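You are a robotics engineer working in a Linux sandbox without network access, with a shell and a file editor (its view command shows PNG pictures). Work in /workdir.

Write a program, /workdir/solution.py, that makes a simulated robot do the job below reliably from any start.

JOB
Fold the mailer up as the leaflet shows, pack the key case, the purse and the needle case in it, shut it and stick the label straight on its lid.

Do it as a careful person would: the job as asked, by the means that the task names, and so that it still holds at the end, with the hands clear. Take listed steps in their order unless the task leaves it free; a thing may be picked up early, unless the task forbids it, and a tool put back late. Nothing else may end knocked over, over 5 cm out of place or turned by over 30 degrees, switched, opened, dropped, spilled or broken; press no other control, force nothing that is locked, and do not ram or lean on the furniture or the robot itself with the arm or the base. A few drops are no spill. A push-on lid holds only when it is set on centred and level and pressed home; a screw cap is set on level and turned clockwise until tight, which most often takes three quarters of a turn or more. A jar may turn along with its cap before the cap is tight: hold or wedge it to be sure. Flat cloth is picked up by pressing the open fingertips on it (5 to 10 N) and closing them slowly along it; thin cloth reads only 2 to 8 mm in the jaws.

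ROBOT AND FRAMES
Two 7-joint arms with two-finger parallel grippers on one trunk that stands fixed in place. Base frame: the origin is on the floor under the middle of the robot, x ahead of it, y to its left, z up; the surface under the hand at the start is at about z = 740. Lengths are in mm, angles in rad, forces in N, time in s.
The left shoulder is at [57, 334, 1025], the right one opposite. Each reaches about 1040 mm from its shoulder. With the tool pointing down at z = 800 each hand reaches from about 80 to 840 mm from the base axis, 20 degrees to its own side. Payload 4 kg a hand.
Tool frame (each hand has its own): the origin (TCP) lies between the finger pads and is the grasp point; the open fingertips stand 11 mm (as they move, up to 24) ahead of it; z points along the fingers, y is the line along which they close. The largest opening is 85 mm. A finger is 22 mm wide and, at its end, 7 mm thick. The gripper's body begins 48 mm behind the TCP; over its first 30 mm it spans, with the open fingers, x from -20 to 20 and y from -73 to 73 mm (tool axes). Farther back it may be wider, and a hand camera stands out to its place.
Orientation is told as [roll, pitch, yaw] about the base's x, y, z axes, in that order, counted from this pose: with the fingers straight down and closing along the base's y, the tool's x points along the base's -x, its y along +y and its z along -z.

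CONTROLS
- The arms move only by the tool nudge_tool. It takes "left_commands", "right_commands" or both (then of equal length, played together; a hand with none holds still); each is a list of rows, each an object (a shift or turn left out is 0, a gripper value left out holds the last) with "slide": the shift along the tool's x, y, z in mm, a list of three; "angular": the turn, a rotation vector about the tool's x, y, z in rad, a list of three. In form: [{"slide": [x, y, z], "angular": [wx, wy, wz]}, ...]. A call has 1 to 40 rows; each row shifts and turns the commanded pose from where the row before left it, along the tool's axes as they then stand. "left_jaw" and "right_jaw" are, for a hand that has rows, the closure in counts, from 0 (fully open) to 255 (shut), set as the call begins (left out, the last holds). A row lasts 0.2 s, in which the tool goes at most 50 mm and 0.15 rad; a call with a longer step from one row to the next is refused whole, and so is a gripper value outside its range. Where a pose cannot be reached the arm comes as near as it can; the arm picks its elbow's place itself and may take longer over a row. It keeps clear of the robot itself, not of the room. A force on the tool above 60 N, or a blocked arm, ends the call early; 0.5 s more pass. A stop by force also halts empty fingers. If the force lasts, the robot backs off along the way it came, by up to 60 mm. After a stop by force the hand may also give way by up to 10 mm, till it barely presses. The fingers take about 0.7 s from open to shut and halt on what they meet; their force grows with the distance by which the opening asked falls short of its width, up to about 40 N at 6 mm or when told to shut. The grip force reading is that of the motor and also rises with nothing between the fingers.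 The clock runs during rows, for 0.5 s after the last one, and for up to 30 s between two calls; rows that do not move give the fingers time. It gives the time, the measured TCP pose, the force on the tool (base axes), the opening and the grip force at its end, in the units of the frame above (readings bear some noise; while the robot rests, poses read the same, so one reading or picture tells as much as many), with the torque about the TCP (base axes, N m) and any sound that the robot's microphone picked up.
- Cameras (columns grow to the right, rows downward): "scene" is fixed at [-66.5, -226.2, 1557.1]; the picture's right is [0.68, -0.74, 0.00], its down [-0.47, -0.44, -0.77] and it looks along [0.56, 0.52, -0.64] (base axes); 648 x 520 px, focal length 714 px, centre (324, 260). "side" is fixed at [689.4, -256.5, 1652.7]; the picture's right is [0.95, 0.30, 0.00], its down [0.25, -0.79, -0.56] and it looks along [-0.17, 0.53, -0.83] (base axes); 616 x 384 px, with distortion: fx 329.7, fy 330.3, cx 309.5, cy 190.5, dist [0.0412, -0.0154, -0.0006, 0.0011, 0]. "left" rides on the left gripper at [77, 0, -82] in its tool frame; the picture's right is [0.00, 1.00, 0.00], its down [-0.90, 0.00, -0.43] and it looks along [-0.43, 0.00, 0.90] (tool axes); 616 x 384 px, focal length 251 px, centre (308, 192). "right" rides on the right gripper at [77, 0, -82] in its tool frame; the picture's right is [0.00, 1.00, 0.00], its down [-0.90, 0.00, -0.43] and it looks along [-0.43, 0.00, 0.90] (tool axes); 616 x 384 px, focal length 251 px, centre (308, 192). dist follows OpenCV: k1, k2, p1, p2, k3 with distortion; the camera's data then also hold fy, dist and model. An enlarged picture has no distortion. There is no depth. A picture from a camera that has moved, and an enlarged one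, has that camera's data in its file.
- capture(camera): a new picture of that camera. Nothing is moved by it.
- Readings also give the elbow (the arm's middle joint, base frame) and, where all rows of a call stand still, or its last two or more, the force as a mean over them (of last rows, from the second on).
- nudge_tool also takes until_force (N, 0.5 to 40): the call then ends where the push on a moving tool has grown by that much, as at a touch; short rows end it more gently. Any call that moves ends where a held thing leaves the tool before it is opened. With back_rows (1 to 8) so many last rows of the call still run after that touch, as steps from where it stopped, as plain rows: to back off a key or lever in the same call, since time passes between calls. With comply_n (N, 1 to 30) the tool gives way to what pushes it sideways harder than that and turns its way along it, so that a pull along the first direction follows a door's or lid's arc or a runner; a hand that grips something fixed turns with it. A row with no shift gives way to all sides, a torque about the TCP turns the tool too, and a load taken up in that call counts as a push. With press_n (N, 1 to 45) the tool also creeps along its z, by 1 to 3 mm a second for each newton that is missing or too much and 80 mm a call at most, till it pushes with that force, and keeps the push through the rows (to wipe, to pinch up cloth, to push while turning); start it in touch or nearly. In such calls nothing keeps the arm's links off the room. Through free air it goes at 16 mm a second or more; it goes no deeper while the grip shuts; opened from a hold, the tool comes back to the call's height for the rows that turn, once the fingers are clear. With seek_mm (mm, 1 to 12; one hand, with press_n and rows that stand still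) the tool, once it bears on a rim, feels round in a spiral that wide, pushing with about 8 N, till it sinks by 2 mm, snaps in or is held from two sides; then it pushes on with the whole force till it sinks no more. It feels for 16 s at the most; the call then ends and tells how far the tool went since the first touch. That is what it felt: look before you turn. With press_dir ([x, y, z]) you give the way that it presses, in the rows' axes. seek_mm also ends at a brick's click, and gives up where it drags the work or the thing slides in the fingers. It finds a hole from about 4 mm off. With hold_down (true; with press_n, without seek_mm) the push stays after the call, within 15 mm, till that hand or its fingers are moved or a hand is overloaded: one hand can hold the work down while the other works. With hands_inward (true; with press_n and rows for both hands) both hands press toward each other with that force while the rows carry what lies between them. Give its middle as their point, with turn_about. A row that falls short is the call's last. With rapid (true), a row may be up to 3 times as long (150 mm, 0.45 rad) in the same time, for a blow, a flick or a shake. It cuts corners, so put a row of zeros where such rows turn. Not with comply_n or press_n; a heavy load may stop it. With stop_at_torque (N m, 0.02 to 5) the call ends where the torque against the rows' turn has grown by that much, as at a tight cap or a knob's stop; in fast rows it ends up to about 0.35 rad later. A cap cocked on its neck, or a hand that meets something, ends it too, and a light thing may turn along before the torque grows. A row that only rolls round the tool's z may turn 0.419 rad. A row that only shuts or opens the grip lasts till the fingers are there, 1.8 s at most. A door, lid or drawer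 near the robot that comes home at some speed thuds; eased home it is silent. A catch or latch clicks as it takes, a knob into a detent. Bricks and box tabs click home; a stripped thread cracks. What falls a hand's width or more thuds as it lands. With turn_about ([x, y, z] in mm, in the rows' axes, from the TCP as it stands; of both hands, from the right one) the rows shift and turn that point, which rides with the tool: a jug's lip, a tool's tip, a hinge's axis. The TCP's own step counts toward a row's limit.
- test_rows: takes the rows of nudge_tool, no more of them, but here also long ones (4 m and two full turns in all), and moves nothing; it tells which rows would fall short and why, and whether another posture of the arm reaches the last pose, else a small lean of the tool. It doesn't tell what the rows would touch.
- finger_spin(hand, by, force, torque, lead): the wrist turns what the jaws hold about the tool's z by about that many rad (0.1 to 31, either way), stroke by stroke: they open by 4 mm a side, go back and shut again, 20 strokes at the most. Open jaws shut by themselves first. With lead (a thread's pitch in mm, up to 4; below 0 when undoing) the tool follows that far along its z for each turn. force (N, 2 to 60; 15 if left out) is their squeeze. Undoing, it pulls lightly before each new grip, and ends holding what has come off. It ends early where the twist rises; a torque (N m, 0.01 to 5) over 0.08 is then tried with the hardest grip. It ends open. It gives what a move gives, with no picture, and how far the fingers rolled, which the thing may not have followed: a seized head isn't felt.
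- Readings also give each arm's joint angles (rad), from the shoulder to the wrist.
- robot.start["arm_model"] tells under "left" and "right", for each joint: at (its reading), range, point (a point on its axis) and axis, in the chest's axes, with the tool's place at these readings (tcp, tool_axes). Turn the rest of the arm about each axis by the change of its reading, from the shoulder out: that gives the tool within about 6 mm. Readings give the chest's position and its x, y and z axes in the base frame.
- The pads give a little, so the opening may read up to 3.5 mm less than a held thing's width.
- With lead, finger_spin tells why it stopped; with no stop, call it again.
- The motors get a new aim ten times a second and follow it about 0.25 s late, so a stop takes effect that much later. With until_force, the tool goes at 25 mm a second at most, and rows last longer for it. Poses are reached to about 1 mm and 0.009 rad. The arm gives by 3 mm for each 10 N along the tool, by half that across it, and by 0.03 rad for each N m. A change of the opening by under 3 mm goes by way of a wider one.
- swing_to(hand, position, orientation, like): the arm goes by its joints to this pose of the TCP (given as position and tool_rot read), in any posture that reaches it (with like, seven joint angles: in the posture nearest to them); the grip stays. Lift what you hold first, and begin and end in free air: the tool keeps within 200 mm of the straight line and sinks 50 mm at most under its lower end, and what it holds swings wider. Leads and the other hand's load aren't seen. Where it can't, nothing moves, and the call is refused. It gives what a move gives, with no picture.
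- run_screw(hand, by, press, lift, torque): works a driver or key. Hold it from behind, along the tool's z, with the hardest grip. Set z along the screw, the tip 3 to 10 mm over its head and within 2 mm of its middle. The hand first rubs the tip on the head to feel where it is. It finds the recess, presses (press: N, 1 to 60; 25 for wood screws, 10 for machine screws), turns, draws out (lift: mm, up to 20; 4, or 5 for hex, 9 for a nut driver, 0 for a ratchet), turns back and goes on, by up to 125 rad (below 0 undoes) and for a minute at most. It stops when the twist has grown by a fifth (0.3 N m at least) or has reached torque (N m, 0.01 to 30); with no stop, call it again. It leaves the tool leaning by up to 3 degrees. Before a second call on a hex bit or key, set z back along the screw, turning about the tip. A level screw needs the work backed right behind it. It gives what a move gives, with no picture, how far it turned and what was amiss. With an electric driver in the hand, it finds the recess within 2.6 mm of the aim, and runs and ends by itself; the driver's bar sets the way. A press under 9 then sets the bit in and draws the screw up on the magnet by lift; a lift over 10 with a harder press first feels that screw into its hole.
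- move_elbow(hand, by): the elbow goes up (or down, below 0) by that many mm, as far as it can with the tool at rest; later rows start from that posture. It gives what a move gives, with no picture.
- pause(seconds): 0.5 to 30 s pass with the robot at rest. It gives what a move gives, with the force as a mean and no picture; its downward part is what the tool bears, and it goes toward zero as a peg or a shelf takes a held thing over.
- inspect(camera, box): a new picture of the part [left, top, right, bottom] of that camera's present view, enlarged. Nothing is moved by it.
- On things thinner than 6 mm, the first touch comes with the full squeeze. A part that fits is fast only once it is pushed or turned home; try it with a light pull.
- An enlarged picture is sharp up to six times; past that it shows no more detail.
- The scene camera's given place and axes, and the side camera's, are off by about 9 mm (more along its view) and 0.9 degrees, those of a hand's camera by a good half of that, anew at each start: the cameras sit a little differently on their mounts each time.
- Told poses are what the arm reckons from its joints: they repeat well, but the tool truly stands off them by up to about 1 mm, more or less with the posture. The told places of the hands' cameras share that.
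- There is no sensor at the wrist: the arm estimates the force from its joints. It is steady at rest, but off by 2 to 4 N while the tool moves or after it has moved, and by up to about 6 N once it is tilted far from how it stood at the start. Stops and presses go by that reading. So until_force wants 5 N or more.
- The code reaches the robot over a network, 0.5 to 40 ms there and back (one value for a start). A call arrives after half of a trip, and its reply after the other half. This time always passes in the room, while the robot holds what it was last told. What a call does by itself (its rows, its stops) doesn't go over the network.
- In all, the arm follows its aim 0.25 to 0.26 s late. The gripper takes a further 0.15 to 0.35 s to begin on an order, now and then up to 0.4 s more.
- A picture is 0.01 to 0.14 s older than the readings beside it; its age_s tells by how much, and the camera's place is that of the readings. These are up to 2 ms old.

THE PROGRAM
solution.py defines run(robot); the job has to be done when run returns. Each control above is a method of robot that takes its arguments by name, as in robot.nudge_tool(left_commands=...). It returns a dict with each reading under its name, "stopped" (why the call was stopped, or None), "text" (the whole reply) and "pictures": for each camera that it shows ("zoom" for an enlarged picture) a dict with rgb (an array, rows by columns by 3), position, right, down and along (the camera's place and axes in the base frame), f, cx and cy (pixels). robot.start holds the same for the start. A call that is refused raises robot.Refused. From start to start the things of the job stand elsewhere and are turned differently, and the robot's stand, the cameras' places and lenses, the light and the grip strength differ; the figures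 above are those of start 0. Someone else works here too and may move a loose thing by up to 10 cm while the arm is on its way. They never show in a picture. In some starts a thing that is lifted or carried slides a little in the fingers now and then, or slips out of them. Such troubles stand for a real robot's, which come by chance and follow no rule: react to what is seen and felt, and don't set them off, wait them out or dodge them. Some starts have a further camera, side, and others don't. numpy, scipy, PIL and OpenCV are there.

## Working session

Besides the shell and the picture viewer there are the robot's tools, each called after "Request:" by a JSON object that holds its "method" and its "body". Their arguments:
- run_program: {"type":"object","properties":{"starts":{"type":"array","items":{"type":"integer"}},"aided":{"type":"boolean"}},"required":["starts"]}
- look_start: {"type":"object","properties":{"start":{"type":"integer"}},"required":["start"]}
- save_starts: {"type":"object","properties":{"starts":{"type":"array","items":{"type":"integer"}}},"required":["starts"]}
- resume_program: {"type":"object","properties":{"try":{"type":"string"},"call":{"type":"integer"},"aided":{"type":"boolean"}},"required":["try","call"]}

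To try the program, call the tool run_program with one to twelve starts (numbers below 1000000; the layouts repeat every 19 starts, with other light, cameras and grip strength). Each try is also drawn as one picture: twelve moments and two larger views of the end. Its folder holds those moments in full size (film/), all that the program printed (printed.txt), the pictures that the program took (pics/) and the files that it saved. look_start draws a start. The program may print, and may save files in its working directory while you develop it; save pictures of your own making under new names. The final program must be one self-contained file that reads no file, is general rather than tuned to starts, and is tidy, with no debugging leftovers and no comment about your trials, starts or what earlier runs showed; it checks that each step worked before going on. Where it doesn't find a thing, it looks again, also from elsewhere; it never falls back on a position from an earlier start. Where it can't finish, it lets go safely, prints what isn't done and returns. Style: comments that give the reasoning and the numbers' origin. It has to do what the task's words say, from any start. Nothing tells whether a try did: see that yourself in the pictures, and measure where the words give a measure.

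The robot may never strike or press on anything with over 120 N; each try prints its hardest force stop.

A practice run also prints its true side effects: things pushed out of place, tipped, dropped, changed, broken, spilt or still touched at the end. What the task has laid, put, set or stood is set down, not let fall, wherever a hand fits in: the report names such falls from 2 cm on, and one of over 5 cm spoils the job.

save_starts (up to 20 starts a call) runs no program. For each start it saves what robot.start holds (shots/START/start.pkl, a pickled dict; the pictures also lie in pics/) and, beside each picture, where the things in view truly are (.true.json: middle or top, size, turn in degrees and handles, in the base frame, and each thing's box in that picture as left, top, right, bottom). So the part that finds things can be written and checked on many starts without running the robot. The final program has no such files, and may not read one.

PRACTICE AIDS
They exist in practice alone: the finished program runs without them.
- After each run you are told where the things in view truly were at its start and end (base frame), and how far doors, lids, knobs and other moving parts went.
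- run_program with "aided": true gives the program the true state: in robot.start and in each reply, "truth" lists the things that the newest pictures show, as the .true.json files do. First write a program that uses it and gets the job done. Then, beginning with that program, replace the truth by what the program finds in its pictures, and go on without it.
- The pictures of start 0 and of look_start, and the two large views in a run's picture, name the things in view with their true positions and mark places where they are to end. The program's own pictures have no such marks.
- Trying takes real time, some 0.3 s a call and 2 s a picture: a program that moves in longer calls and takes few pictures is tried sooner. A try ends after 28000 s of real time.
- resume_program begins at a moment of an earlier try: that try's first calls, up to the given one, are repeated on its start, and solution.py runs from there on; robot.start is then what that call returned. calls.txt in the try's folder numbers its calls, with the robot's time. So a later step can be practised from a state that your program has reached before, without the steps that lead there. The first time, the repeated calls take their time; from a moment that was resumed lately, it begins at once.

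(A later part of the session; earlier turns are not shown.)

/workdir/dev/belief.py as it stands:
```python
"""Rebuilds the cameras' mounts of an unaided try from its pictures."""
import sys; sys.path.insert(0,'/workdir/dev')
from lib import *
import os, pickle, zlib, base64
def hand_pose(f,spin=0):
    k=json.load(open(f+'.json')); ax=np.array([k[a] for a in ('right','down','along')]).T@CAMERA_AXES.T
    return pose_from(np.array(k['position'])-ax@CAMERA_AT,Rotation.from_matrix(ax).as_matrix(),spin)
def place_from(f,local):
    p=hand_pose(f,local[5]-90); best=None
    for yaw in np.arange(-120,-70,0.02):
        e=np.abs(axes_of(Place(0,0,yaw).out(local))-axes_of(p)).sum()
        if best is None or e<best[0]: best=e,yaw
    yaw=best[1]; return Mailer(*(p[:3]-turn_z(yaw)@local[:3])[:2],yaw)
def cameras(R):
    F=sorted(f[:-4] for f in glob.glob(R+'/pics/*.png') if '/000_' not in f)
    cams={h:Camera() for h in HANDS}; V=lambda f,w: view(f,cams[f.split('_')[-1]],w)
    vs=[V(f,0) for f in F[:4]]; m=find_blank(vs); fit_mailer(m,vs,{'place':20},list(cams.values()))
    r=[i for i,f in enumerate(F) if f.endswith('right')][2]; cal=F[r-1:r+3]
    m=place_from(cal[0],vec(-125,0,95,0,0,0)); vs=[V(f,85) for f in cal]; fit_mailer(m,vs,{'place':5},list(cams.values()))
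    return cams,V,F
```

```bash
cd /workdir; cat src/a_motion.py
```

```text
"""Folds a mailer from its flat blank, packs three things in it, shuts it and sticks a label on its lid.

The order is the leaflet's: front and back wall, ears, side walls, contents, wings, flap, lid, label.

* The blank is modelled as stiff panels joined by creases. Fitting that model to the pictures of the hand
  cameras gives its place and the angles of its creases; that is how it is found and how each fold is checked.
* Card springs back. A crease that is held for 8 s comes to rest at 0.65 of its fold beyond 12 degrees, and
  friction keeps it anywhere within 8 degrees of that. So every fold goes well past its goal and dwells there.
* The blank slides at a push of about 1 N, so one hand pins it to the table while the other one folds.

Lengths are in mm, angles in degrees and forces in N.
"""
import contextlib
import itertools
import re

import cv2
import numpy as np
from scipy.spatial.transform import Rotation

HANDS = ('left', 'right')
SIDE = {'left': -1, 'right': 1}
OTHER = {'left': 'right', 'right': 'left'}

# From the robot's description and its arm model.
TABLE = 740.0
SHOULDER = {'left': np.array([60., 327, 1025]), 'right': np.array([60., -327, 1025])}
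OPEN = 85       # the largest opening of the jaws
TIP = 24.0      # the shut fingertips stand this far ahead of the TCP
WRIST = 331.0   # and this far ahead of the wrist joint


class Failed(Exception):
    """A step that could not be done."""


def attempts(failure, count=3):
    """Numbers the attempts at a step. A loop over them that is never left early ends in that failure."""
    yield from range(count)
    raise Failed(failure)


# ------------------------------------------------------------------------------------------------ geometry

def sind(a):
    return np.sin(np.radians(a))


def cosd(a):
    return np.cos(np.radians(a))


def vec(*a):
    return np.array(a, float)


def unit(v):
    return np.asarray(v, float) / np.linalg.norm(v)


def dot(a, b):
    return (a * b).sum(-1)


def apart(a, b):
    """The level distance between two points or poses."""
    return np.hypot(a[0] - b[0], a[1] - b[1])


def wrap(a, period=360.0):
    return (a + period / 2) % period - period / 2


def turn(rotvec):
    return cv2.Rodrigues(np.asarray(rotvec, float))[0]


def turn_z(a):
    return turn([0, 0, np.radians(a)])


def excess(value, limit, scale):
    """A cost that is 0 up to the limit, and 1 at `scale` beyond it."""
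    return (np.maximum(0.0, value - limit) / scale) ** 2


# A pose is six numbers: where the shut fingertips are (x, y, z), how far the hand leans from upright toward x
# and toward y, and its spin: the bearing of the tool's x, which is the camera's side. The last three are a "hold".
# Poses are blended number by number, so the wrist always turns the way that is meant.

TOLD_AXES = np.diag([-1., 1, -1])   # the tool's axes where roll, pitch and yaw read 0


def axes_of(pose):
    return turn(np.radians([-pose[4], pose[3], 0])) @ turn_z(pose[5]) @ np.diag([1., -1, -1])


def tcp_of(pose):
    return pose[:3] - TIP * axes_of(pose)[:, 2]


def wrist_of(pose):
    return pose[:3] - WRIST * axes_of(pose)[:, 2]


def pose_from(tcp, axes, near_spin):
    up = -axes[:, 2]
    lean = up[:2] / max(np.hypot(*up[:2]), 1e-9) * np.degrees(np.arccos(np.clip(up[2], -1, 1)))
    x = turn(np.radians([lean[1], -lean[0], 0])) @ axes[:, 0]
    spin = near_spin + wrap(np.degrees(np.arctan2(x[1], x[0])) - near_spin)
    return np.r_[tcp + TIP * axes[:, 2], lean, spin]


def leaning(sideways, forward, spin=90):
    """The hold of a hand that is tipped toward -y and then toward x, so that its jaws stay square to x."""
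    axes = turn([0, np.radians(sideways), 0]) @ turn([np.radians(forward), 0, 0]) @ axes_of(vec(0, 0, 0, 0, 0, spin))
    return pose_from(np.zeros(3), axes, spin)[3:]


def shifted(pose, x, y, z):
    return pose + vec(x, y, z, 0, 0, 0)


def raised(pose, z):
    return shifted(pose, 0, 0, z)


def at_least(pose, z):
    return raised(pose, max(0, z - pose[2]))


def backed(pose, distance):
    """The pose drawn back along the fingers."""
    return shifted(pose, *-distance * axes_of(pose)[:, 2])


def swung(pose, pivot, degrees):
    """The pose turned about a point by a rotation vector."""
    rotation = turn(np.radians(degrees))
    return pose_from(pivot + rotation @ (tcp_of(pose) - pivot), rotation @ axes_of(pose), pose[5])


def stretch(hand, pose):
    """How far the wrist is from the shoulder."""
    return np.linalg.norm(wrist_of(pose) - SHOULDER[hand])


MID_STRETCH = 487   # the links and the elbow's range allow 240 to 734


def stretch_cost(distance):
    return excess(np.abs(distance - MID_STRETCH), 232, 5)   # keeps 15 mm from either limit


def strain(hand, *poses):
    return sum(stretch_cost(stretch(hand, pose)) for pose in poses)


# Corners of the shut fingers' end in tool axes, counted from the tip: four of the pads, four of their backing.
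TIP_CORNERS = np.array([[sx * x, sy * y, z] for x, y, z in ((11, 6.3, 0), (7, 12.5, -6.5))
                        for sx in (-1, 1) for sy in (-1, 1)])


def shortening(opening):
    """How much farther back the fingertips stand than when shut: they swing on an arc, 24 - 11 when wide open."""
    return 13 * (opening / OPEN) ** 2.2


def touching(point, normal, hold, pads_only=False):
    """The pose in which the shut fingers' foremost corner along `normal` lies at `point`.

    Corners that are within half a mm of the foremost share the contact, so the pose doesn't jump as a panel
    turns past a face of the fingers. Level across the normal, the fingers stay centred on the point.
    """
    normal = unit(normal)
    corners = (TIP_CORNERS[:4] if pads_only else TIP_CORNERS) @ axes_of(np.r_[0, 0, 0, hold]).T
    depth = corners @ normal
    weight = np.exp((depth - depth.max()) / 0.5)
    offset = weight @ corners / weight.sum()
    offset += normal * (depth.max() - offset @ normal)
    across = np.cross(normal, [0, 0, 1])
    if np.linalg.norm(across) > 1e-3:
        offset -= unit(across) * (offset @ unit(across))
    else:
        offset[:2] = 0
    return np.r_[point - offset, hold]


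def finger_at(point, opening, hold, toward):
    """The pose that has one open finger's tip at `point`: the one on the side `toward`."""
    axes = axes_of(np.r_[0, 0, 0, hold])
    side = np.sign(axes[:, 1] @ toward)
    return np.r_[point - axes @ vec(0, side * opening / 2, -shortening(opening)), hold]


def tips_above(pose, z):
    """The pose, raised if need be so that no corner of the shut fingertips is below z."""
    return at_least(pose, z - (TIP_CORNERS @ axes_of(pose).T)[:, 2].min())


class Place:
    """A level frame: a point and a turn about the upright."""

    def __init__(self, x, y, yaw, z=TABLE):
        self.centre, self.yaw = vec(x, y, z), float(yaw)

    def way(self, direction):
        return np.asarray(direction, float) @ turn_z(self.yaw).T

    def point(self, points):
        return self.centre + self.way(points)

    def local(self, points):
        return (points - self.centre) @ turn_z(self.yaw)

    def out(self, pose):
        """A pose in this frame, given in the robot's."""
        pose = np.asarray(pose, float)
        return np.r_[self.point(pose[:3]), self.way([*pose[3:5], 0])[:2], pose[5] + self.yaw]

    def into(self, pose):
        """A pose in the robot's frame, given in this one."""
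        return np.r_[self.local(pose[:3]), (vec(*pose[3:5], 0) @ turn_z(self.yaw))[:2], pose[5] - self.yaw]


# ------------------------------------------------------------------------------------------------ the arms

# A row of nudge_tool lasts 0.2 s and turns by 0.15 rad at most, a pure roll by 0.419; a call takes 40 rows.
ROW_SECONDS, TURN_RATE, ROLL_RATE, CALL_ROWS = 0.2, 42.0, 115.0, 40


def jaw_counts(opening):
    """The jaws read 85.3 mm at 0 counts and close by 0.336 a count. Told to shut, they squeeze with 40 N."""
    return int(np.clip(round((85.3 - opening) / 0.336), 0, 255)) if opening else 255


class Arms:
    """Both arms: turns lists of poses in the robot's frame into the rows of nudge_tool."""

    def __init__(self, robot):
        self.robot = robot
        self.reading = robot.start
        self.aim = {hand: self.pose(hand, 90.0) for hand in HANDS}   # the commanded poses
        self.ahead = {}                                              # what is left of the last move
        self.elbow_out = dict.fromkeys(HANDS, 0)                     # degrees from upright, where that is wanted
        self.clicks = 0

    def note(self, reply):
        if 'left_position' in reply:
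            self.reading = reply
        self.clicks += reply.get('heard', '').count('click')
        return reply

    def pose(self, hand, near_spin=None):
        axes = Rotation.from_euler('xyz', self.reading[hand + '_tool_rot']).as_matrix() @ TOLD_AXES
        tcp = vec(*self.reading[hand + '_position'])
        return pose_from(tcp, axes, self.aim[hand][5] if near_spin is None else near_spin)

    def force(self, hand):
        return vec(*self.reading[hand + '_contact_force'])

    def width(self, hand):
        return self.reading[hand + '_grip_width']

    def rows(self, paths, speed, spin_rate):
        """Rows for hands that pass their n-th poses together, and the number of the pose that each row heads for."""
        at = {hand: self.aim[hand] for hand in paths}
        rows, legs = {hand: [] for hand in paths}, []
        for leg in range(max(map(len, paths.values()))):
            goal = {hand: path[min(leg, len(path) - 1)] for hand, path in paths.items()}
            seconds = 0.0
            for hand in paths:
                change = np.abs(goal[hand] - at[hand])
                rate = spin_rate or (ROLL_RATE if change[:5].max() < 1e-6 else TURN_RATE)
                seconds = max(seconds, np.linalg.norm(tcp_of(goal[hand]) - tcp_of(at[hand])) / speed,
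                              (np.hypot(*change[3:5]) + change[5]) / rate)
            count = max(1, int(np.ceil(seconds / ROW_SECONDS - 1e-6)))
            for hand in paths:
                steps = np.linspace(at[hand], goal[hand], count + 1)
                for a, b in zip(steps, steps[1:]):
                    to_tool = axes_of(a).T
                    rows[hand].append({'slide': (to_tool @ (tcp_of(b) - tcp_of(a))).tolist(),
                                       'angular': Rotation.from_matrix(to_tool @ axes_of(b)).as_rotvec().tolist()})
            at, legs = goal, legs + [leg] * count
        return rows, legs

    def reaches(self, hand, path):
        """Whether the arm would get to the end of the path."""
        rows = self.rows({hand: path}, speed=400, spin_rate=100)[0][hand]
        short = re.search(r'fall short: ([^(]*)', self.robot.test_rows(**{hand + '_commands': rows})['text'])
        return not short or str(len(rows)) not in re.findall(r'\d+', short[1])

    def play(self, paths, speed, spin_rate, wait, free, options):
        """Sends the rows of a move. Gives why they were stopped, or None, and the poses not yet passed.

        The elbow drifts by nearly half of what the hand turns, and furniture may stand beside it,
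        so a move through free air is cut after each 50 degrees to set the elbow right.
        """
        rows, legs = self.rows(paths, speed, spin_rate)
        turned = np.cumsum([max(np.linalg.norm(row['angular']) for row in pair) for pair in zip(*rows.values())])
        pieces = int(np.degrees(turned[-1]) / 50) + 1 if free else 1
        cuts = sorted({*range(0, len(legs) + wait, CALL_ROWS), len(legs) + wait,
                       *np.searchsorted(turned, turned[-1] * np.arange(1, pieces) / pieces).tolist()})
        for first, last in zip(cuts, cuts[1:]):
            if free and first:
                for hand in paths:
                    self.set_elbow(hand, inward=200)
            commands = {hand + '_commands': (rows[hand] + [{'slide': [0, 0, 0]}] * wait)[first:last] for hand in paths}
            reply = self.note(self.robot.nudge_tool(**commands, **options))
            short = re.search(r'.*short by.*', reply['text'])
            stopped = reply['stopped'] or (short and short[0])
            if stopped:
                row = re.search(r'row (\d+)', stopped)
                leg = legs[min(first + int(row[1]), len(legs)) - 1] if row else legs[-1]
                return stopped, {hand: path[min(leg, len(path) - 1):] for hand, path in paths.items()}
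        return None, {hand: path[-1:] for hand, path in paths.items()}

    def move(self, paths, speed=200.0, spin_rate=None, jaws=None, wait=0, loaded=False, **options):
        """Moves hands along {hand: [poses]}. Gives why the move was stopped, or None.

        `jaws` is {hand: opening}; `wait` adds rows that stand still. The arm is soft, so a hand that bears
        on something (`loaded`) lags behind its aim, and the next move has to go on from the aim.
        """
        options.update({hand + '_jaw': jaw_counts(opening) for hand, opening in (jaws or {}).items()})
        self.ahead = {hand: [np.asarray(pose, float) for pose in path] for hand, path in paths.items()}
        nearest = np.inf
        for _ in range(40):
            count = max(map(len, self.ahead.values()))
            stopped, self.ahead = self.play(self.ahead, speed, spin_rate, wait, not loaded, options)
            miss = 0.0
            for hand, path in self.ahead.items():
                now = self.pose(hand, path[0][5])
                off = np.linalg.norm((now - path[0]) * (1, 1, 1, 2, 2, 2))   # a degree counts as 2 mm
                self.aim[hand] = now if stopped or 'press_n' in options or (off > 2 and not loaded) else path[0]
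                miss = max(miss, off)
            if stopped and 'short by' in stopped:
                # At the edge of its reach the arm keeps heading for a pose while it still gets nearer to it.
                # Poses out there lie in free air, where coming within 25 mm will do.
                if miss < nearest - 3 or max(map(len, self.ahead.values())) < count:
                    nearest = miss
                elif miss > 25:
                    return stopped
                elif count == 1:
                    return None
                else:
                    self.ahead, nearest = {hand: path[1:] or path for hand, path in self.ahead.items()}, np.inf
            elif stopped and 'left the tool' in stopped:
                # Card that merely lay against both fingers counts as held. Real loads are checked by the callers.
                wait //= 2
            else:
                break
        return stopped

    def go(self, paths, **options):
        """A move that has to get through."""
        stopped = self.move(paths, **options)
        if stopped:
            raise Failed(f'a move was stopped ({stopped})')

    def press(self, hand, newtons, path=None, wait=3, **options):
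        """Pushes straight down, where the hand is or along a path."""
        down = axes_of(self.aim[hand]).T @ vec(0, 0, -1)
        self.move({hand: path or [self.aim[hand]]}, wait=wait, press_n=newtons, press_dir=down.tolist(), **options)

    def wait(self, seconds):
        self.note(self.robot.pause(seconds=seconds))

    def set_elbow(self, hand, inward=70):
        """The elbow drifts sideways as the wrist turns and stays there, where it may bar the other arm.

        This takes it back up, or, if `elbow_out` is set and it has drifted outward, down to that angle.
        """
        line = unit(wrist_of(self.pose(hand)) - SHOULDER[hand])
        outward = SIDE[hand] * unit(np.cross(line, [0, 0, 1]))
        upward = SIDE[hand] * np.cross(outward, line)
        out, up = np.array([outward, upward]) @ (self.reading[hand + '_elbow'] - SHOULDER[hand])
        if self.elbow_out[hand] and out > 30:
            by = (np.hypot(out, up) * cosd(self.elbow_out[hand]) - up) * upward[2]
        else:
            by = 0 if -inward < out < 70 else 300   # 300 is more than it can rise
        if abs(by) > 25:
            self.note(self.robot.move_elbow(hand=hand, by=float(by)))

    def unflip(self, hand):
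        """A wrist that has gone through its straight position soon meets a joint's limit; this turns it back.

        It is done high up and with the hand nearly along the forearm, where the swing hardly moves the fingers.
        """
        joints, here = self.reading[hand + '_joint angles'], self.aim[hand]
        if joints[5] > 0 and abs(joints[4]) < 1.5:
            return
        bearing = {'left': 20, 'right': 35}[hand]
        ahead = vec(cosd(bearing), sind(bearing))
        high, over = np.r_[SHOULDER[hand][:2] + 630 * ahead, TABLE + 445, -55 * ahead], at_least(here, TABLE + 300)
        posture = [SIDE[hand] * float(np.radians(bearing)), 0.2, 0, 1.6, 0, 0.4, 0]   # elbow up, wrist bent down
        self.move({hand: [over, np.r_[high, here[5]]]}, speed=240)
        for attempt in attempts(f'the {hand} wrist could not be turned back', 6):
            # swing_to may find no way to one pose and yet find one to its neighbour.
            goal = raised(np.r_[high, bearing + (0, 30, -30)[attempt % 3]], 15 * attempt)
            angles = Rotation.from_matrix(axes_of(goal) @ TOLD_AXES).as_euler('xyz')
            with contextlib.suppress(self.robot.Refused):
                self.note(self.robot.swing_to(hand=hand, position=tcp_of(goal).tolist(),
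                                              orientation=angles.tolist(), like=posture))
                break
        self.aim[hand] = self.pose(hand, goal[5])
        self.go({hand: [np.r_[over[:5], goal[5]]]}, speed=240)
```

```bash
cd /workdir; R=runs/086_start121; ls $R; sed -n 236,282p $R/calls.txt | cut -c1-420; cat tmp/an118.py
```

```text
calls.txt
film
film.png
pics
printed.txt
solution.py
236 450.1 s capture
237 452.1 s nudge_tool
238 453.6 s nudge_tool
239 454.9 s nudge_tool
240 457.8 s nudge_tool
241 459.5 s nudge_tool
242 460.8 s nudge_tool
243 463.1 s nudge_tool
244 465.4 s nudge_tool
245 474.4 s swing_to
246 476.9 s nudge_tool
247 478.7 s nudge_tool
248 480.4 s nudge_tool
249 481.4 s pause
250 481.4 s capture
251 484.2 s nudge_tool
252 486.3 s nudge_tool
253 487.8 s nudge_tool
254 490.7 s nudge_tool
255 495.1 s nudge_tool
256 496.6 s nudge_tool
257 497.6 s pause
258 497.6 s capture
259 500.1 s nudge_tool
260 501.6 s nudge_tool
261 504.6 s nudge_tool
262 508.9 s nudge_tool
263 510.4 s nudge_tool
264 511.4 s pause
265 511.4 s capture
266 514.0 s nudge_tool
267 515.5 s nudge_tool
268 518.4 s nudge_tool
269 522.8 s nudge_tool
270 524.2 s nudge_tool
271 525.2 s pause
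272 525.3 s capture
273 527.9 s nudge_tool
274 529.4 s nudge_tool
275 532.4 s nudge_tool
276 536.7 s nudge_tool
277 538.2 s nudge_tool
278 539.2 s pause
279 539.2 s capture
280 545.5 s nudge_tool
281 546.5 s nudge_tool
282 549.8 s nudge_tool
import sys; sys.path.insert(0,'/workdir/dev')
from belief import *
R='runs/086_start118'; cams,V,F=cameras(R); P=R+'/pics/'
print('mounts',[c.mount for c in cams.values()])
shut=dict(front=86,back=90,lid=90,flap=88)
for s in HANDS: shut.update({s+' outer':90,s+' top':93,s+' inner':87,s+' front ear':90,s+' back ear':90,s+' wing':87})
ims=[]
for n,loc in (('596_left',(-120,60,230,0,0,90)),('601_left',(15,50,185,0,0,90)),('637_left',(-10,-50,200,0,-15,90))):
    m=place_from(P+n,vec(*loc)); print(n,'believed before',m.centre[:2],m.yaw); m.angles.update(shut); v=V(P+n,85)
    a=m.changed(); fit_shifted(a,[v],{'place':2}); print('   fit',a.centre[:2],'%.1f'%a.yaw,'q%.2f S%.0f'%(quality(a,[v]),agreement(a,[v]).sum()))
    t=Mailer(587,239,-92); t.angles.update(shut); fit_mailer(t,[v],{'place':2}); print('   from truth',t.centre[:2],'%.1f'%t.yaw,'q%.2f S%.0f'%(quality(t,[v]),agreement(t,[v]).sum()))
    ims+=[draw(a,v,1),draw(t,v,1)]
sheet(ims,2)
R='runs/086_start121'; cams,V,F=cameras(R); P=R+'/pics/'
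print('mounts',[c.mount for c in cams.values()])
ang={'front':87,'back':87,'lid':1,'flap':10,'left front ear':87,'left back ear':87,'right front ear':87,'right back ear':87}
ims=[]
for n,loc in (('291_right',(230,0,100,0,0,90)),('299_right',None),('307_right',None),('314_right',None),('322_right',None)):
    loc=loc or raised(touching(vec(242+12,0,-1),(-1,0,0),(0,0,90),pads_only=True),65)
    m=place_from(P+n,vec(*loc)); print(n,'believed before',m.centre[:2],m.yaw); m.angles.update(ang); v=V(P+n,0)
    a=m.changed(); fit_shifted(a,[v],{'place':3}); print('   fit',a.centre[:2],'%.1f'%a.yaw,'q%.2f'%quality(a,[v]), 'hand in it', a.into(hand_pose(P+n,0)))
    ims+=[draw(a,v,1)]
sheet(ims,2,'/workdir/tmp/m2.png')
```

```bash
cd /workdir; cat dev/tail.py; cat dev/belief.py; cat dev/build.sh
```

```text
# =========================================================================== development harness
import pickle, time, traceback, base64
np.set_printoptions(precision=1, suppress=True, linewidth=200)
TRUE = {n: 'mailer ' + {'front': 'front wall', 'back': 'back wall', 'flap': 'tuck flap'}.get(n, n.replace('outer', 'outer wall').replace('inner', 'inner wall').replace('top', 'wall top').replace('wing', 'lid wing')) for n in PANELS if n != 'bottom'}
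LIM = np.array([3.05, 2.2, 3.05, 2.53, 3.05, 2.03, 3.05])
LOG = open('log.txt', 'w', buffering=1)
def log(*a): print(*a, file=LOG)
short = lambda n: ''.join(w[0] for w in n.split()) if ' ' in n else n


class Spy:
    def __init__(s, robot, n=0):
        s._r, s.start, s.Refused, s.n, s.T, s.new, s.t, s.trace = robot, robot.start, robot.Refused, n, {}, {}, 0, []
        s.take(robot.start)

    def take(s, r):
        t = r.get('truth') or []
        s.new = {x['name']: x for x in (t['things'] if isinstance(t, dict) else t)}
        s.T.update(s.new)

    def __getattr__(s, name):
        def call(**k):
            s.n += 1
            try: r = getattr(s._r, name)(**k)
            except s.Refused as e:
                log('  #%d REFUSED %s' % (s.n, str(e)[:300])); raise
            if name in ('capture', 'inspect'): s.take(r)
            s.t = r.get('t', s.t)
            if name == 'test_rows' and 'short' in r['text']: log('  #%d test of %d rows: %s' % (s.n, len(k['left_commands']), r['text'][:160]))
            if name == 'swing_to': log('  #%d swing %s %.0f s from %s to %s' % (s.n, k['hand'], r['t'] - s.trace[-1][2]['t'], np.round(s.trace[-1][2][k['hand'] + '_joint angles'], 1).tolist(), np.round(r[k['hand'] + '_joint angles'], 1).tolist()))
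            if name != 'capture' and 'left_position' in r:
                s.trace.append((s.n, name, {a: b for a, b in r.items() if a not in ('pictures', 'truth')}, {a: b for a, b in k.items() if 'commands' not in a}))
                for h in HANDS:
                    q = np.array(r[h + '_joint angles'])
                    if (h + '_commands' in k) and ((LIM - np.abs(q)).min() < 0.02 or q[3] < 0.05): log('  #%d limit %s %s' % (s.n, h, np.round(q, 2).tolist()))
                if r['stopped'] and 'as much as was asked' not in r['stopped']: log('  #%d STOP %s' % (s.n, r['stopped'][:110]))
                for l in r['text'].split('\n'):
                    if 'short by' in l or re.search('click|thud|crack|sound', l): log('  #%d %s' % (s.n, l[:200]))
            return r
        return call


def true_mailer(T):
    P, Q = [], []
    for n, (par, pt, way, _) in PANELS.items():
        if par == 'bottom' and TRUE[n] in T: P.append(pt); Q.append(T[TRUE[n]]['pivot'][:2])
    if 'mailer' in T: P.append((0, 0)); Q.append(T['mailer']['centre'][:2])
    if len(P) < 2: return None
    P, Q = np.array(P, float), np.array(Q); p, q = P - P.mean(0), Q - Q.mean(0)
    a = np.degrees(np.arctan2((p[:, 0] * q[:, 1] - p[:, 1] * q[:, 0]).sum(), (p * q).sum()))
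    if 'mailer' in T and len(P) < 4: a = T['mailer']['yaw']
    m = Mailer(*(Q.mean(0) - turn_z(a)[:2, :2] @ P.mean(0)), a)
    m.angles = {n: T[k]['now'] for n, k in TRUE.items() if k in T}
    return m


class Dev(Job):
    FALLBACK = False

    def __init__(s, robot):
        super().__init__(robot); s.spy = robot; s.records = []; s.tag = ''
        def logged(m, v, f=fit_raised_lid):
            f(m, v); s.report(('raised',), ['back', 'lid', 'flap'])
        globals()['fit_raised_lid'] = logged
        def logged2(m, v, side, f=fit_strip):
            f(m, v, side); T = {}
            for r in s.records[-2:]: T.update(r['truth'])
            s.spy.new = T; s.report(('strip',), strip_of(side))
        globals()['fit_strip'] = logged2

    def view(s, hand):
        v = s.last = super().view(hand); m = s.mailer
        s.records.append(dict(n=s.spy.n, hand=hand, tag=s.tag, w=s.arms.width(hand), mount=v.camera.mount.copy(), table=v.camera.table, truth=s.spy.new,
                              belief=m and (*m.centre[:2], m.yaw, dict(m.angles)), poses={h: s.arms.pose(h) for h in HANDS}, widths={h: s.arms.width(h) for h in HANDS}))
        return v

    def report(s, what, names=(), fallback=True):
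        m, t = s.mailer, true_mailer(s.spy.new)
        s.records[-1].update(what=what, after=(*m.centre[:2], m.yaw, dict(m.angles)))
        if t is None:
            return log('#%d t%.0f %s %s' % (s.spy.n, s.spy.t, s.tag, what[0]), m.centre[:2], '%.1f' % m.yaw, *['%s=%.0f' % (short(n), m.angles[n]) for n in names])
        d = t.local(m.centre)[:2]; dy = wrap(m.yaw - t.yaw)
        off = {n: m.angles[n] - a for n, a in t.angles.items()}
        bad = np.hypot(*d) > 5 or abs(dy) > 2 or any(abs(off.get(n, 0)) > 8 for n in names)
        log('#%d t%.0f %s %s at %s %.0f err %s %.1f' % (s.spy.n, s.spy.t, s.tag, what[0], t.centre[:2].round().astype(int), t.yaw, d, dy),
            *['%s=%.0f(%.0f)' % (short(n), m.angles[n], t.angles.get(n, np.nan)) for n in names], '|',
            *['%s %.0f(%.0f)' % (short(n), m.angles[n], t.angles[n]) for n, o in off.items() if abs(o) > 6 and n not in names],
            *(['tilt', s.spy.new['mailer']['tilt']] if s.spy.new.get('mailer', {}).get('tilt') else []), 'q%.2f' % agreement(m, [s.last]).mean(), '<<< BAD' if bad else '')
        if bad and s.FALLBACK and fallback:
            m.centre, m.yaw = t.centre, t.yaw; m.angles.update(t.angles)

    def look(s, *a, **k):
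        super().look(*a, **k); s.report(('look', a, k), [n for n in k if n in PANELS])

    def measure(s, hand, name, *a, **k):
        super().measure(hand, name, *a, **k); s.report(('measure', (hand, name, *a), k), [name] + [n for n in k if n in PANELS]); return s.mailer.angles[name]

    def look_at_lid(s):
        super().look_at_lid(); T = {}
        for r in s.records[-2:]: T.update(r['truth'])
        s.spy.new = T; s.report(('lid',), ['lid', 'flap', 'back', 'left wing', 'right wing'])

    def pull_clear(s, name):
        r = super().pull_clear(name)
        if r: s.things('pulled clear', [name])
        return r

    def find_blank_again(s):
        super().find_blank_again(); s.report(('blank',))

    def things(s, what, names):
        for n in names:
            p, t = s.label if n == 'label' else s.items[n], s.spy.new.get(n)
            if t: log('#%d t%.0f %s %s true %s %s tilt %s err %s %.0f' % (s.spy.n, s.spy.t, what, n, t['centre'], t['yaw'], t['tilt'], p.centre[:2] - t['centre'][:2], wrap(p.yaw - t['yaw'], 180)))

    def survey(s):
        super().survey(); s.spy.new = s.spy.T; s.report(('survey',)); s.things('survey', [*ITEMS, 'label'])
        log('edge', s.room.edge, 'mounts', *[c.mount for c in s.cameras.values()])

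    def drag(s, path):
        log('drag to', path[-1].centre[:2], '%.0f' % path[-1].yaw, 'B', s.packing.centre[:2], s.packing.yaw, 'C', s.shutting.centre[:2]); super().drag(path)

    def pick(s, name, leans):
        r = super().pick(name, leans); s.things('picked lean %s spin %.0f w%.1f' % (r, s.arms.aim['left'][5], s.arms.width('left')), [name]); return r

    def find_label_again(s):
        super().find_label_again(); s.things('again', ['label'])

    def pack(s, name, *a):
        def spy_find(n, v, g=GRID, level=0.0, f=find_item):
            p = f(n, v, g, level); t = s.spy.new.get(n)
            if level: log('  held', n, p and (s.mailer.local(p.centre)[:2], wrap(p.yaw - s.mailer.yaw, 180)), 'true', t and s.mailer.local(vec(*t['centre'])))
            return p
        real = find_item; globals()['find_item'] = spy_find
        try: super().pack(name, *a)
        finally: globals()['find_item'] = real
        s.report(('look', ('left',), {'back': 2}), ['back']); t = s.spy.new.get(name)
        if t: log('packed', name, s.mailer.local(vec(*t['centre'])), 'yaw', wrap(t['yaw'] - s.mailer.yaw, 180), 'tilt', t['tilt'])

    def held_label(s, e):
        p = super().held_label(e); t = s.spy.new.get('label')
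        if t: log('held label: seen', e.local(p.centre), '%.1f' % wrap(p.yaw - e.yaw), 'true', e.local(vec(*t['centre'])), '%.1f' % wrap(t['yaw'] - e.yaw), 'tilt', t['tilt'])
        return p

    def calibrate(s):
        was = [c.mount.copy() for c in s.cameras.values()]; super().calibrate(); s.report(('calibrate',))
        log('mount change', *[np.round(c.mount - w, 2).tolist() for c, w in zip(s.cameras.values(), was)])

    def stick(s, *a):
        s.things('peeled', ['label']); log('askew', a)
        try: super().stick(*a)
        finally:
            t, m = s.spy.new.get('label'), true_mailer(s.spy.new)
            if t and m: log('label on lid', m.local(vec(*t['centre'])), 'yaw %.1f' % wrap(t['yaw'] - m.yaw), 'tilt', t['tilt'], t['foot_top_z'])

    def state(s):
        d = {k: v for k, v in vars(s).items() if k not in ('arms', 'spy', 'records', 'last')}
        flat = lambda o: ('@', type(o).__name__, {k: flat(v) for k, v in vars(o).items()}) if type(o).__name__ in ('Camera', 'Mailer', 'Place', 'Room') else {k: flat(v) for k, v in o.items()} if isinstance(o, dict) else o
        return dict(job=flat(d), aim=s.arms.aim, n=s.spy.n)

    def restore(s, state):
        def build(o):
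            if isinstance(o, tuple) and len(o) == 3 and isinstance(o[0], str) and o[0] == '@':
                x = object.__new__(globals()[o[1]]); vars(x).update({k: build(v) for k, v in o[2].items()}); return x
            return {k: build(v) for k, v in o.items()} if isinstance(o, dict) else o
        vars(s).update(build(state['job'])); s.arms.aim = state['aim']; s.spy.n = state['n']


def _tagged(name):
    def f(s, *a, **k):
        was, s.tag = s.tag, name + ''.join('_' + x for x in a if isinstance(x, str)).replace(' ', '_')
        try: return getattr(Job, name)(s, *a, **k)
        finally: s.tag = was
    return f
for _n in ('ear', 'side_wall', 'raise_lid', 'peel', 'catch_wings', 'crease_flap', 'tuck'): setattr(Dev, _n, _tagged(_n))


def dev_run(robot, until=None, state=None, first=None, extra=None, cls=None):
    import zlib
    spy = Spy(robot); job = (cls or Dev)(spy); t0 = time.time()
    steps = job.steps(); names = [f.__name__ for _, f in steps]
    if state: job.restore(pickle.loads(zlib.decompress(base64.b64decode(state))))
    try:
        for (_, step), name in list(zip(steps, names))[names.index(first) if first else 0:]:
            if name == until: break
            job.tag = name
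            open('state_%s.txt' % name, 'wb').write(base64.b64encode(zlib.compress(pickle.dumps(job.state()))))
            log('== %s #%d t%.0f real %.0f' % (name, spy.n, spy.t, time.time() - t0))
            step()
        if extra: extra(job)
        print('OK t%.0f real %.0f' % (spy.t, time.time() - t0)); log('OK t%.0f real %.0f' % (spy.t, time.time() - t0))
    except (Failed, robot.Refused) as e:
        print('FAILED in', job.tag, e); log('FAILED #%d t%.0f' % (spy.n, spy.t), job.tag, e, [l.split(', in ')[1].split()[0] + ':' + re.search(r'line (\d+)', l)[1] for l in traceback.format_tb(e.__traceback__) if ', in ' in l][1:])
        for c in ('scene', *HANDS): spy.capture(camera=c)
        log({short(n): spy.T[k]['now'] for n, k in TRUE.items() if k in spy.T})
        job.withdraw()
    except Exception:
        log(traceback.format_exc()); print(traceback.format_exc()[-400:])
    finally:
        pickle.dump(job.records, open('records.pkl', 'wb')); pickle.dump(spy.trace, open('trace.pkl', 'wb'))
"""Rebuilds the cameras' mounts of an unaided try from its pictures."""
import sys; sys.path.insert(0,'/workdir/dev')
from lib import *
import os, pickle, zlib, base64
def hand_pose(f,spin=0):
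    k=json.load(open(f+'.json')); ax=np.array([k[a] for a in ('right','down','along')]).T@CAMERA_AXES.T
    return pose_from(np.array(k['position'])-ax@CAMERA_AT,Rotation.from_matrix(ax).as_matrix(),spin)
def place_from(f,local):
    p=hand_pose(f,local[5]-90); best=None
    for yaw in np.arange(-120,-70,0.02):
        e=np.abs(axes_of(Place(0,0,yaw).out(local))-axes_of(p)).sum()
        if best is None or e<best[0]: best=e,yaw
    yaw=best[1]; return Mailer(*(p[:3]-turn_z(yaw)@local[:3])[:2],yaw)
def cameras(R):
    F=sorted(f[:-4] for f in glob.glob(R+'/pics/*.png') if '/000_' not in f)
    cams={h:Camera() for h in HANDS}; V=lambda f,w: view(f,cams[f.split('_')[-1]],w)
    vs=[V(f,0) for f in F[:4]]; m=find_blank(vs); fit_mailer(m,vs,{'place':20},list(cams.values()))
    r=[i for i,f in enumerate(F) if f.endswith('right')][2]; cal=F[r-1:r+3]
    m=place_from(cal[0],vec(-125,0,95,0,0,0)); vs=[V(f,85) for f in cal]; fit_mailer(m,vs,{'place':5},list(cams.values()))
    return cams,V,F
#!/bin/bash
# build.sh final | build.sh 'dev_run arguments' [state file]   (extra code on tmp/extra.py if EXTRA=1)
cd /workdir
if [ "$1" = final ]; then cat src/*.py > solution.py; else
cat src/*.py dev/tail.py > solution.py
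[ -n "$EXTRA" ] && cat tmp/extra.py >> solution.py
if [ -n "$2" ]; then echo "STATE='$(cat $2)'" >> solution.py; else echo "STATE=None" >> solution.py; fi
printf "\ndef run(robot):\n    dev_run(robot, state=STATE, $1)\n" >> solution.py; fi
python -m py_compile solution.py && wc -l solution.py
```

```bash
cd /workdir; for d in runs/07[89]_start10[036] runs/08[0-6]_start1[01]*; do echo $d $(stat -c '%y' $d/solution.py | cut -c12-19) $(stat -c '%y' $d/calls.txt | cut -c12-19) $(stat -c '%w' $d | cut -c12-19); done; tail -100 runs/086_start118/calls.txt | awk '{printf "%s:%s:%s  ", $1,$2,substr($4,1,3)}'; cat runs/086_start118/printed.txt; nproc
```

```text
runs/078_start100 10:21:41 00:00:00 10:21:41
runs/078_start103 10:20:19 00:00:00 10:20:19
runs/078_start106 10:20:19 00:00:00 10:20:19
runs/079_start106 11:03:43 00:00:00 11:03:43
runs/080_start103 11:22:54 00:00:00 11:22:54
runs/081_start106 11:32:00 00:00:00 11:32:00
runs/082_start106 11:34:44 00:00:00 11:34:44
runs/083_start106 11:37:14 00:00:00 11:37:14
runs/084_start103 11:48:34 00:00:00 11:48:34
runs/085_start106 11:52:14 00:00:00 11:52:14
runs/086_start112 12:01:40 00:00:00 12:01:40
runs/086_start113 12:02:15 00:00:00 12:02:15
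runs/086_start114 12:01:41 00:00:00 12:01:41
runs/086_start115 12:01:44 00:00:00 12:01:44
runs/086_start116 12:02:19 00:00:00 12:02:19
runs/086_start117 12:01:38 00:00:00 12:01:38
runs/086_start118 12:02:49 00:00:00 12:02:49
runs/086_start119 12:02:18 00:00:00 12:02:18
492:920.5:nud  493:923.1:nud  494:924.1:pau  495:924.1:cap  496:927.9:nud  497:935.2:nud  498:936.6:nud  499:938.3:nud  500:943.0:nud  501:945.1:nud  502:946.0:nud  503:947.4:nud  504:948.4:nud  505:950.4:nud  506:951.9:nud  507:952.6:nud  508:953.6:pau  509:953.6:cap  510:954.6:pau  511:954.6:cap  512:963.7:nud  513:964.8:nud  514:965.9:nud  515:967.9:mov  516:969.3:nud  517:971.5:nud  518:972.5:pau  519:972.5:cap  520:974.2:nud  521:975.5:mov  522:978.0:nud  523:979.1:mov  524:979.8:nud  525:980.8:pau  526:980.8:cap  527:981.9:pau  528:981.9:cap  529:983.8:nud  530:985.7:nud  531:987.8:nud  532:990.9:nud  533:992.8:nud  534:994.1:nud  535:995.8:nud  536:996.8:pau  537:996.8:cap  538:998.5:nud  539:1000.6:nud  540:1001.6:pau  541:1001.6:cap  542:1006.9:nud  543:1010.0:nud  544:1011.4:nud  545:1012.4:pau  546:1012.4:cap  547:1013.1:nud  548:1018.4:nud  549:1019.9:nud  550:1021.2:nud  551:1023.3:nud  552:1024.8:nud  553:1026.5:nud  554:1027.2:nud  555:1028.4:nud  556:1030.1:nud  557:1030.8:nud  558:1032.1:nud  559:1033.8:nud  560:1034.5:nud  561:1036.8:nud  562:1038.5:nud  563:1039.2:nud  564:1040.3:nud  565:1042.0:nud  566:1042.8:nud  567:1044.3:nud  568:1046.0:nud  569:1046.7:nud  570:1048.0:nud  571:1049.7:nud  572:1050.4:nud  573:1051.5:nud  574:1053.2:nud  575:1054.0:nud  576:1055.6:nud  577:1057.3:nud  578:1058.0:nud  579:1059.3:nud  580:1060.3:pau  581:1060.3:cap  582:1062.8:nud  583:1063.8:pau  584:1063.8:cap  585:1066.6:nud  586:1067.6:pau  587:1067.7:cap  588:1070.7:nud  589:1072.0:nud  590:1073.7:nud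  591:1075.0:nud  Stopped: the label does not lie straight on the lid. Not done: stick the label on.
2
```

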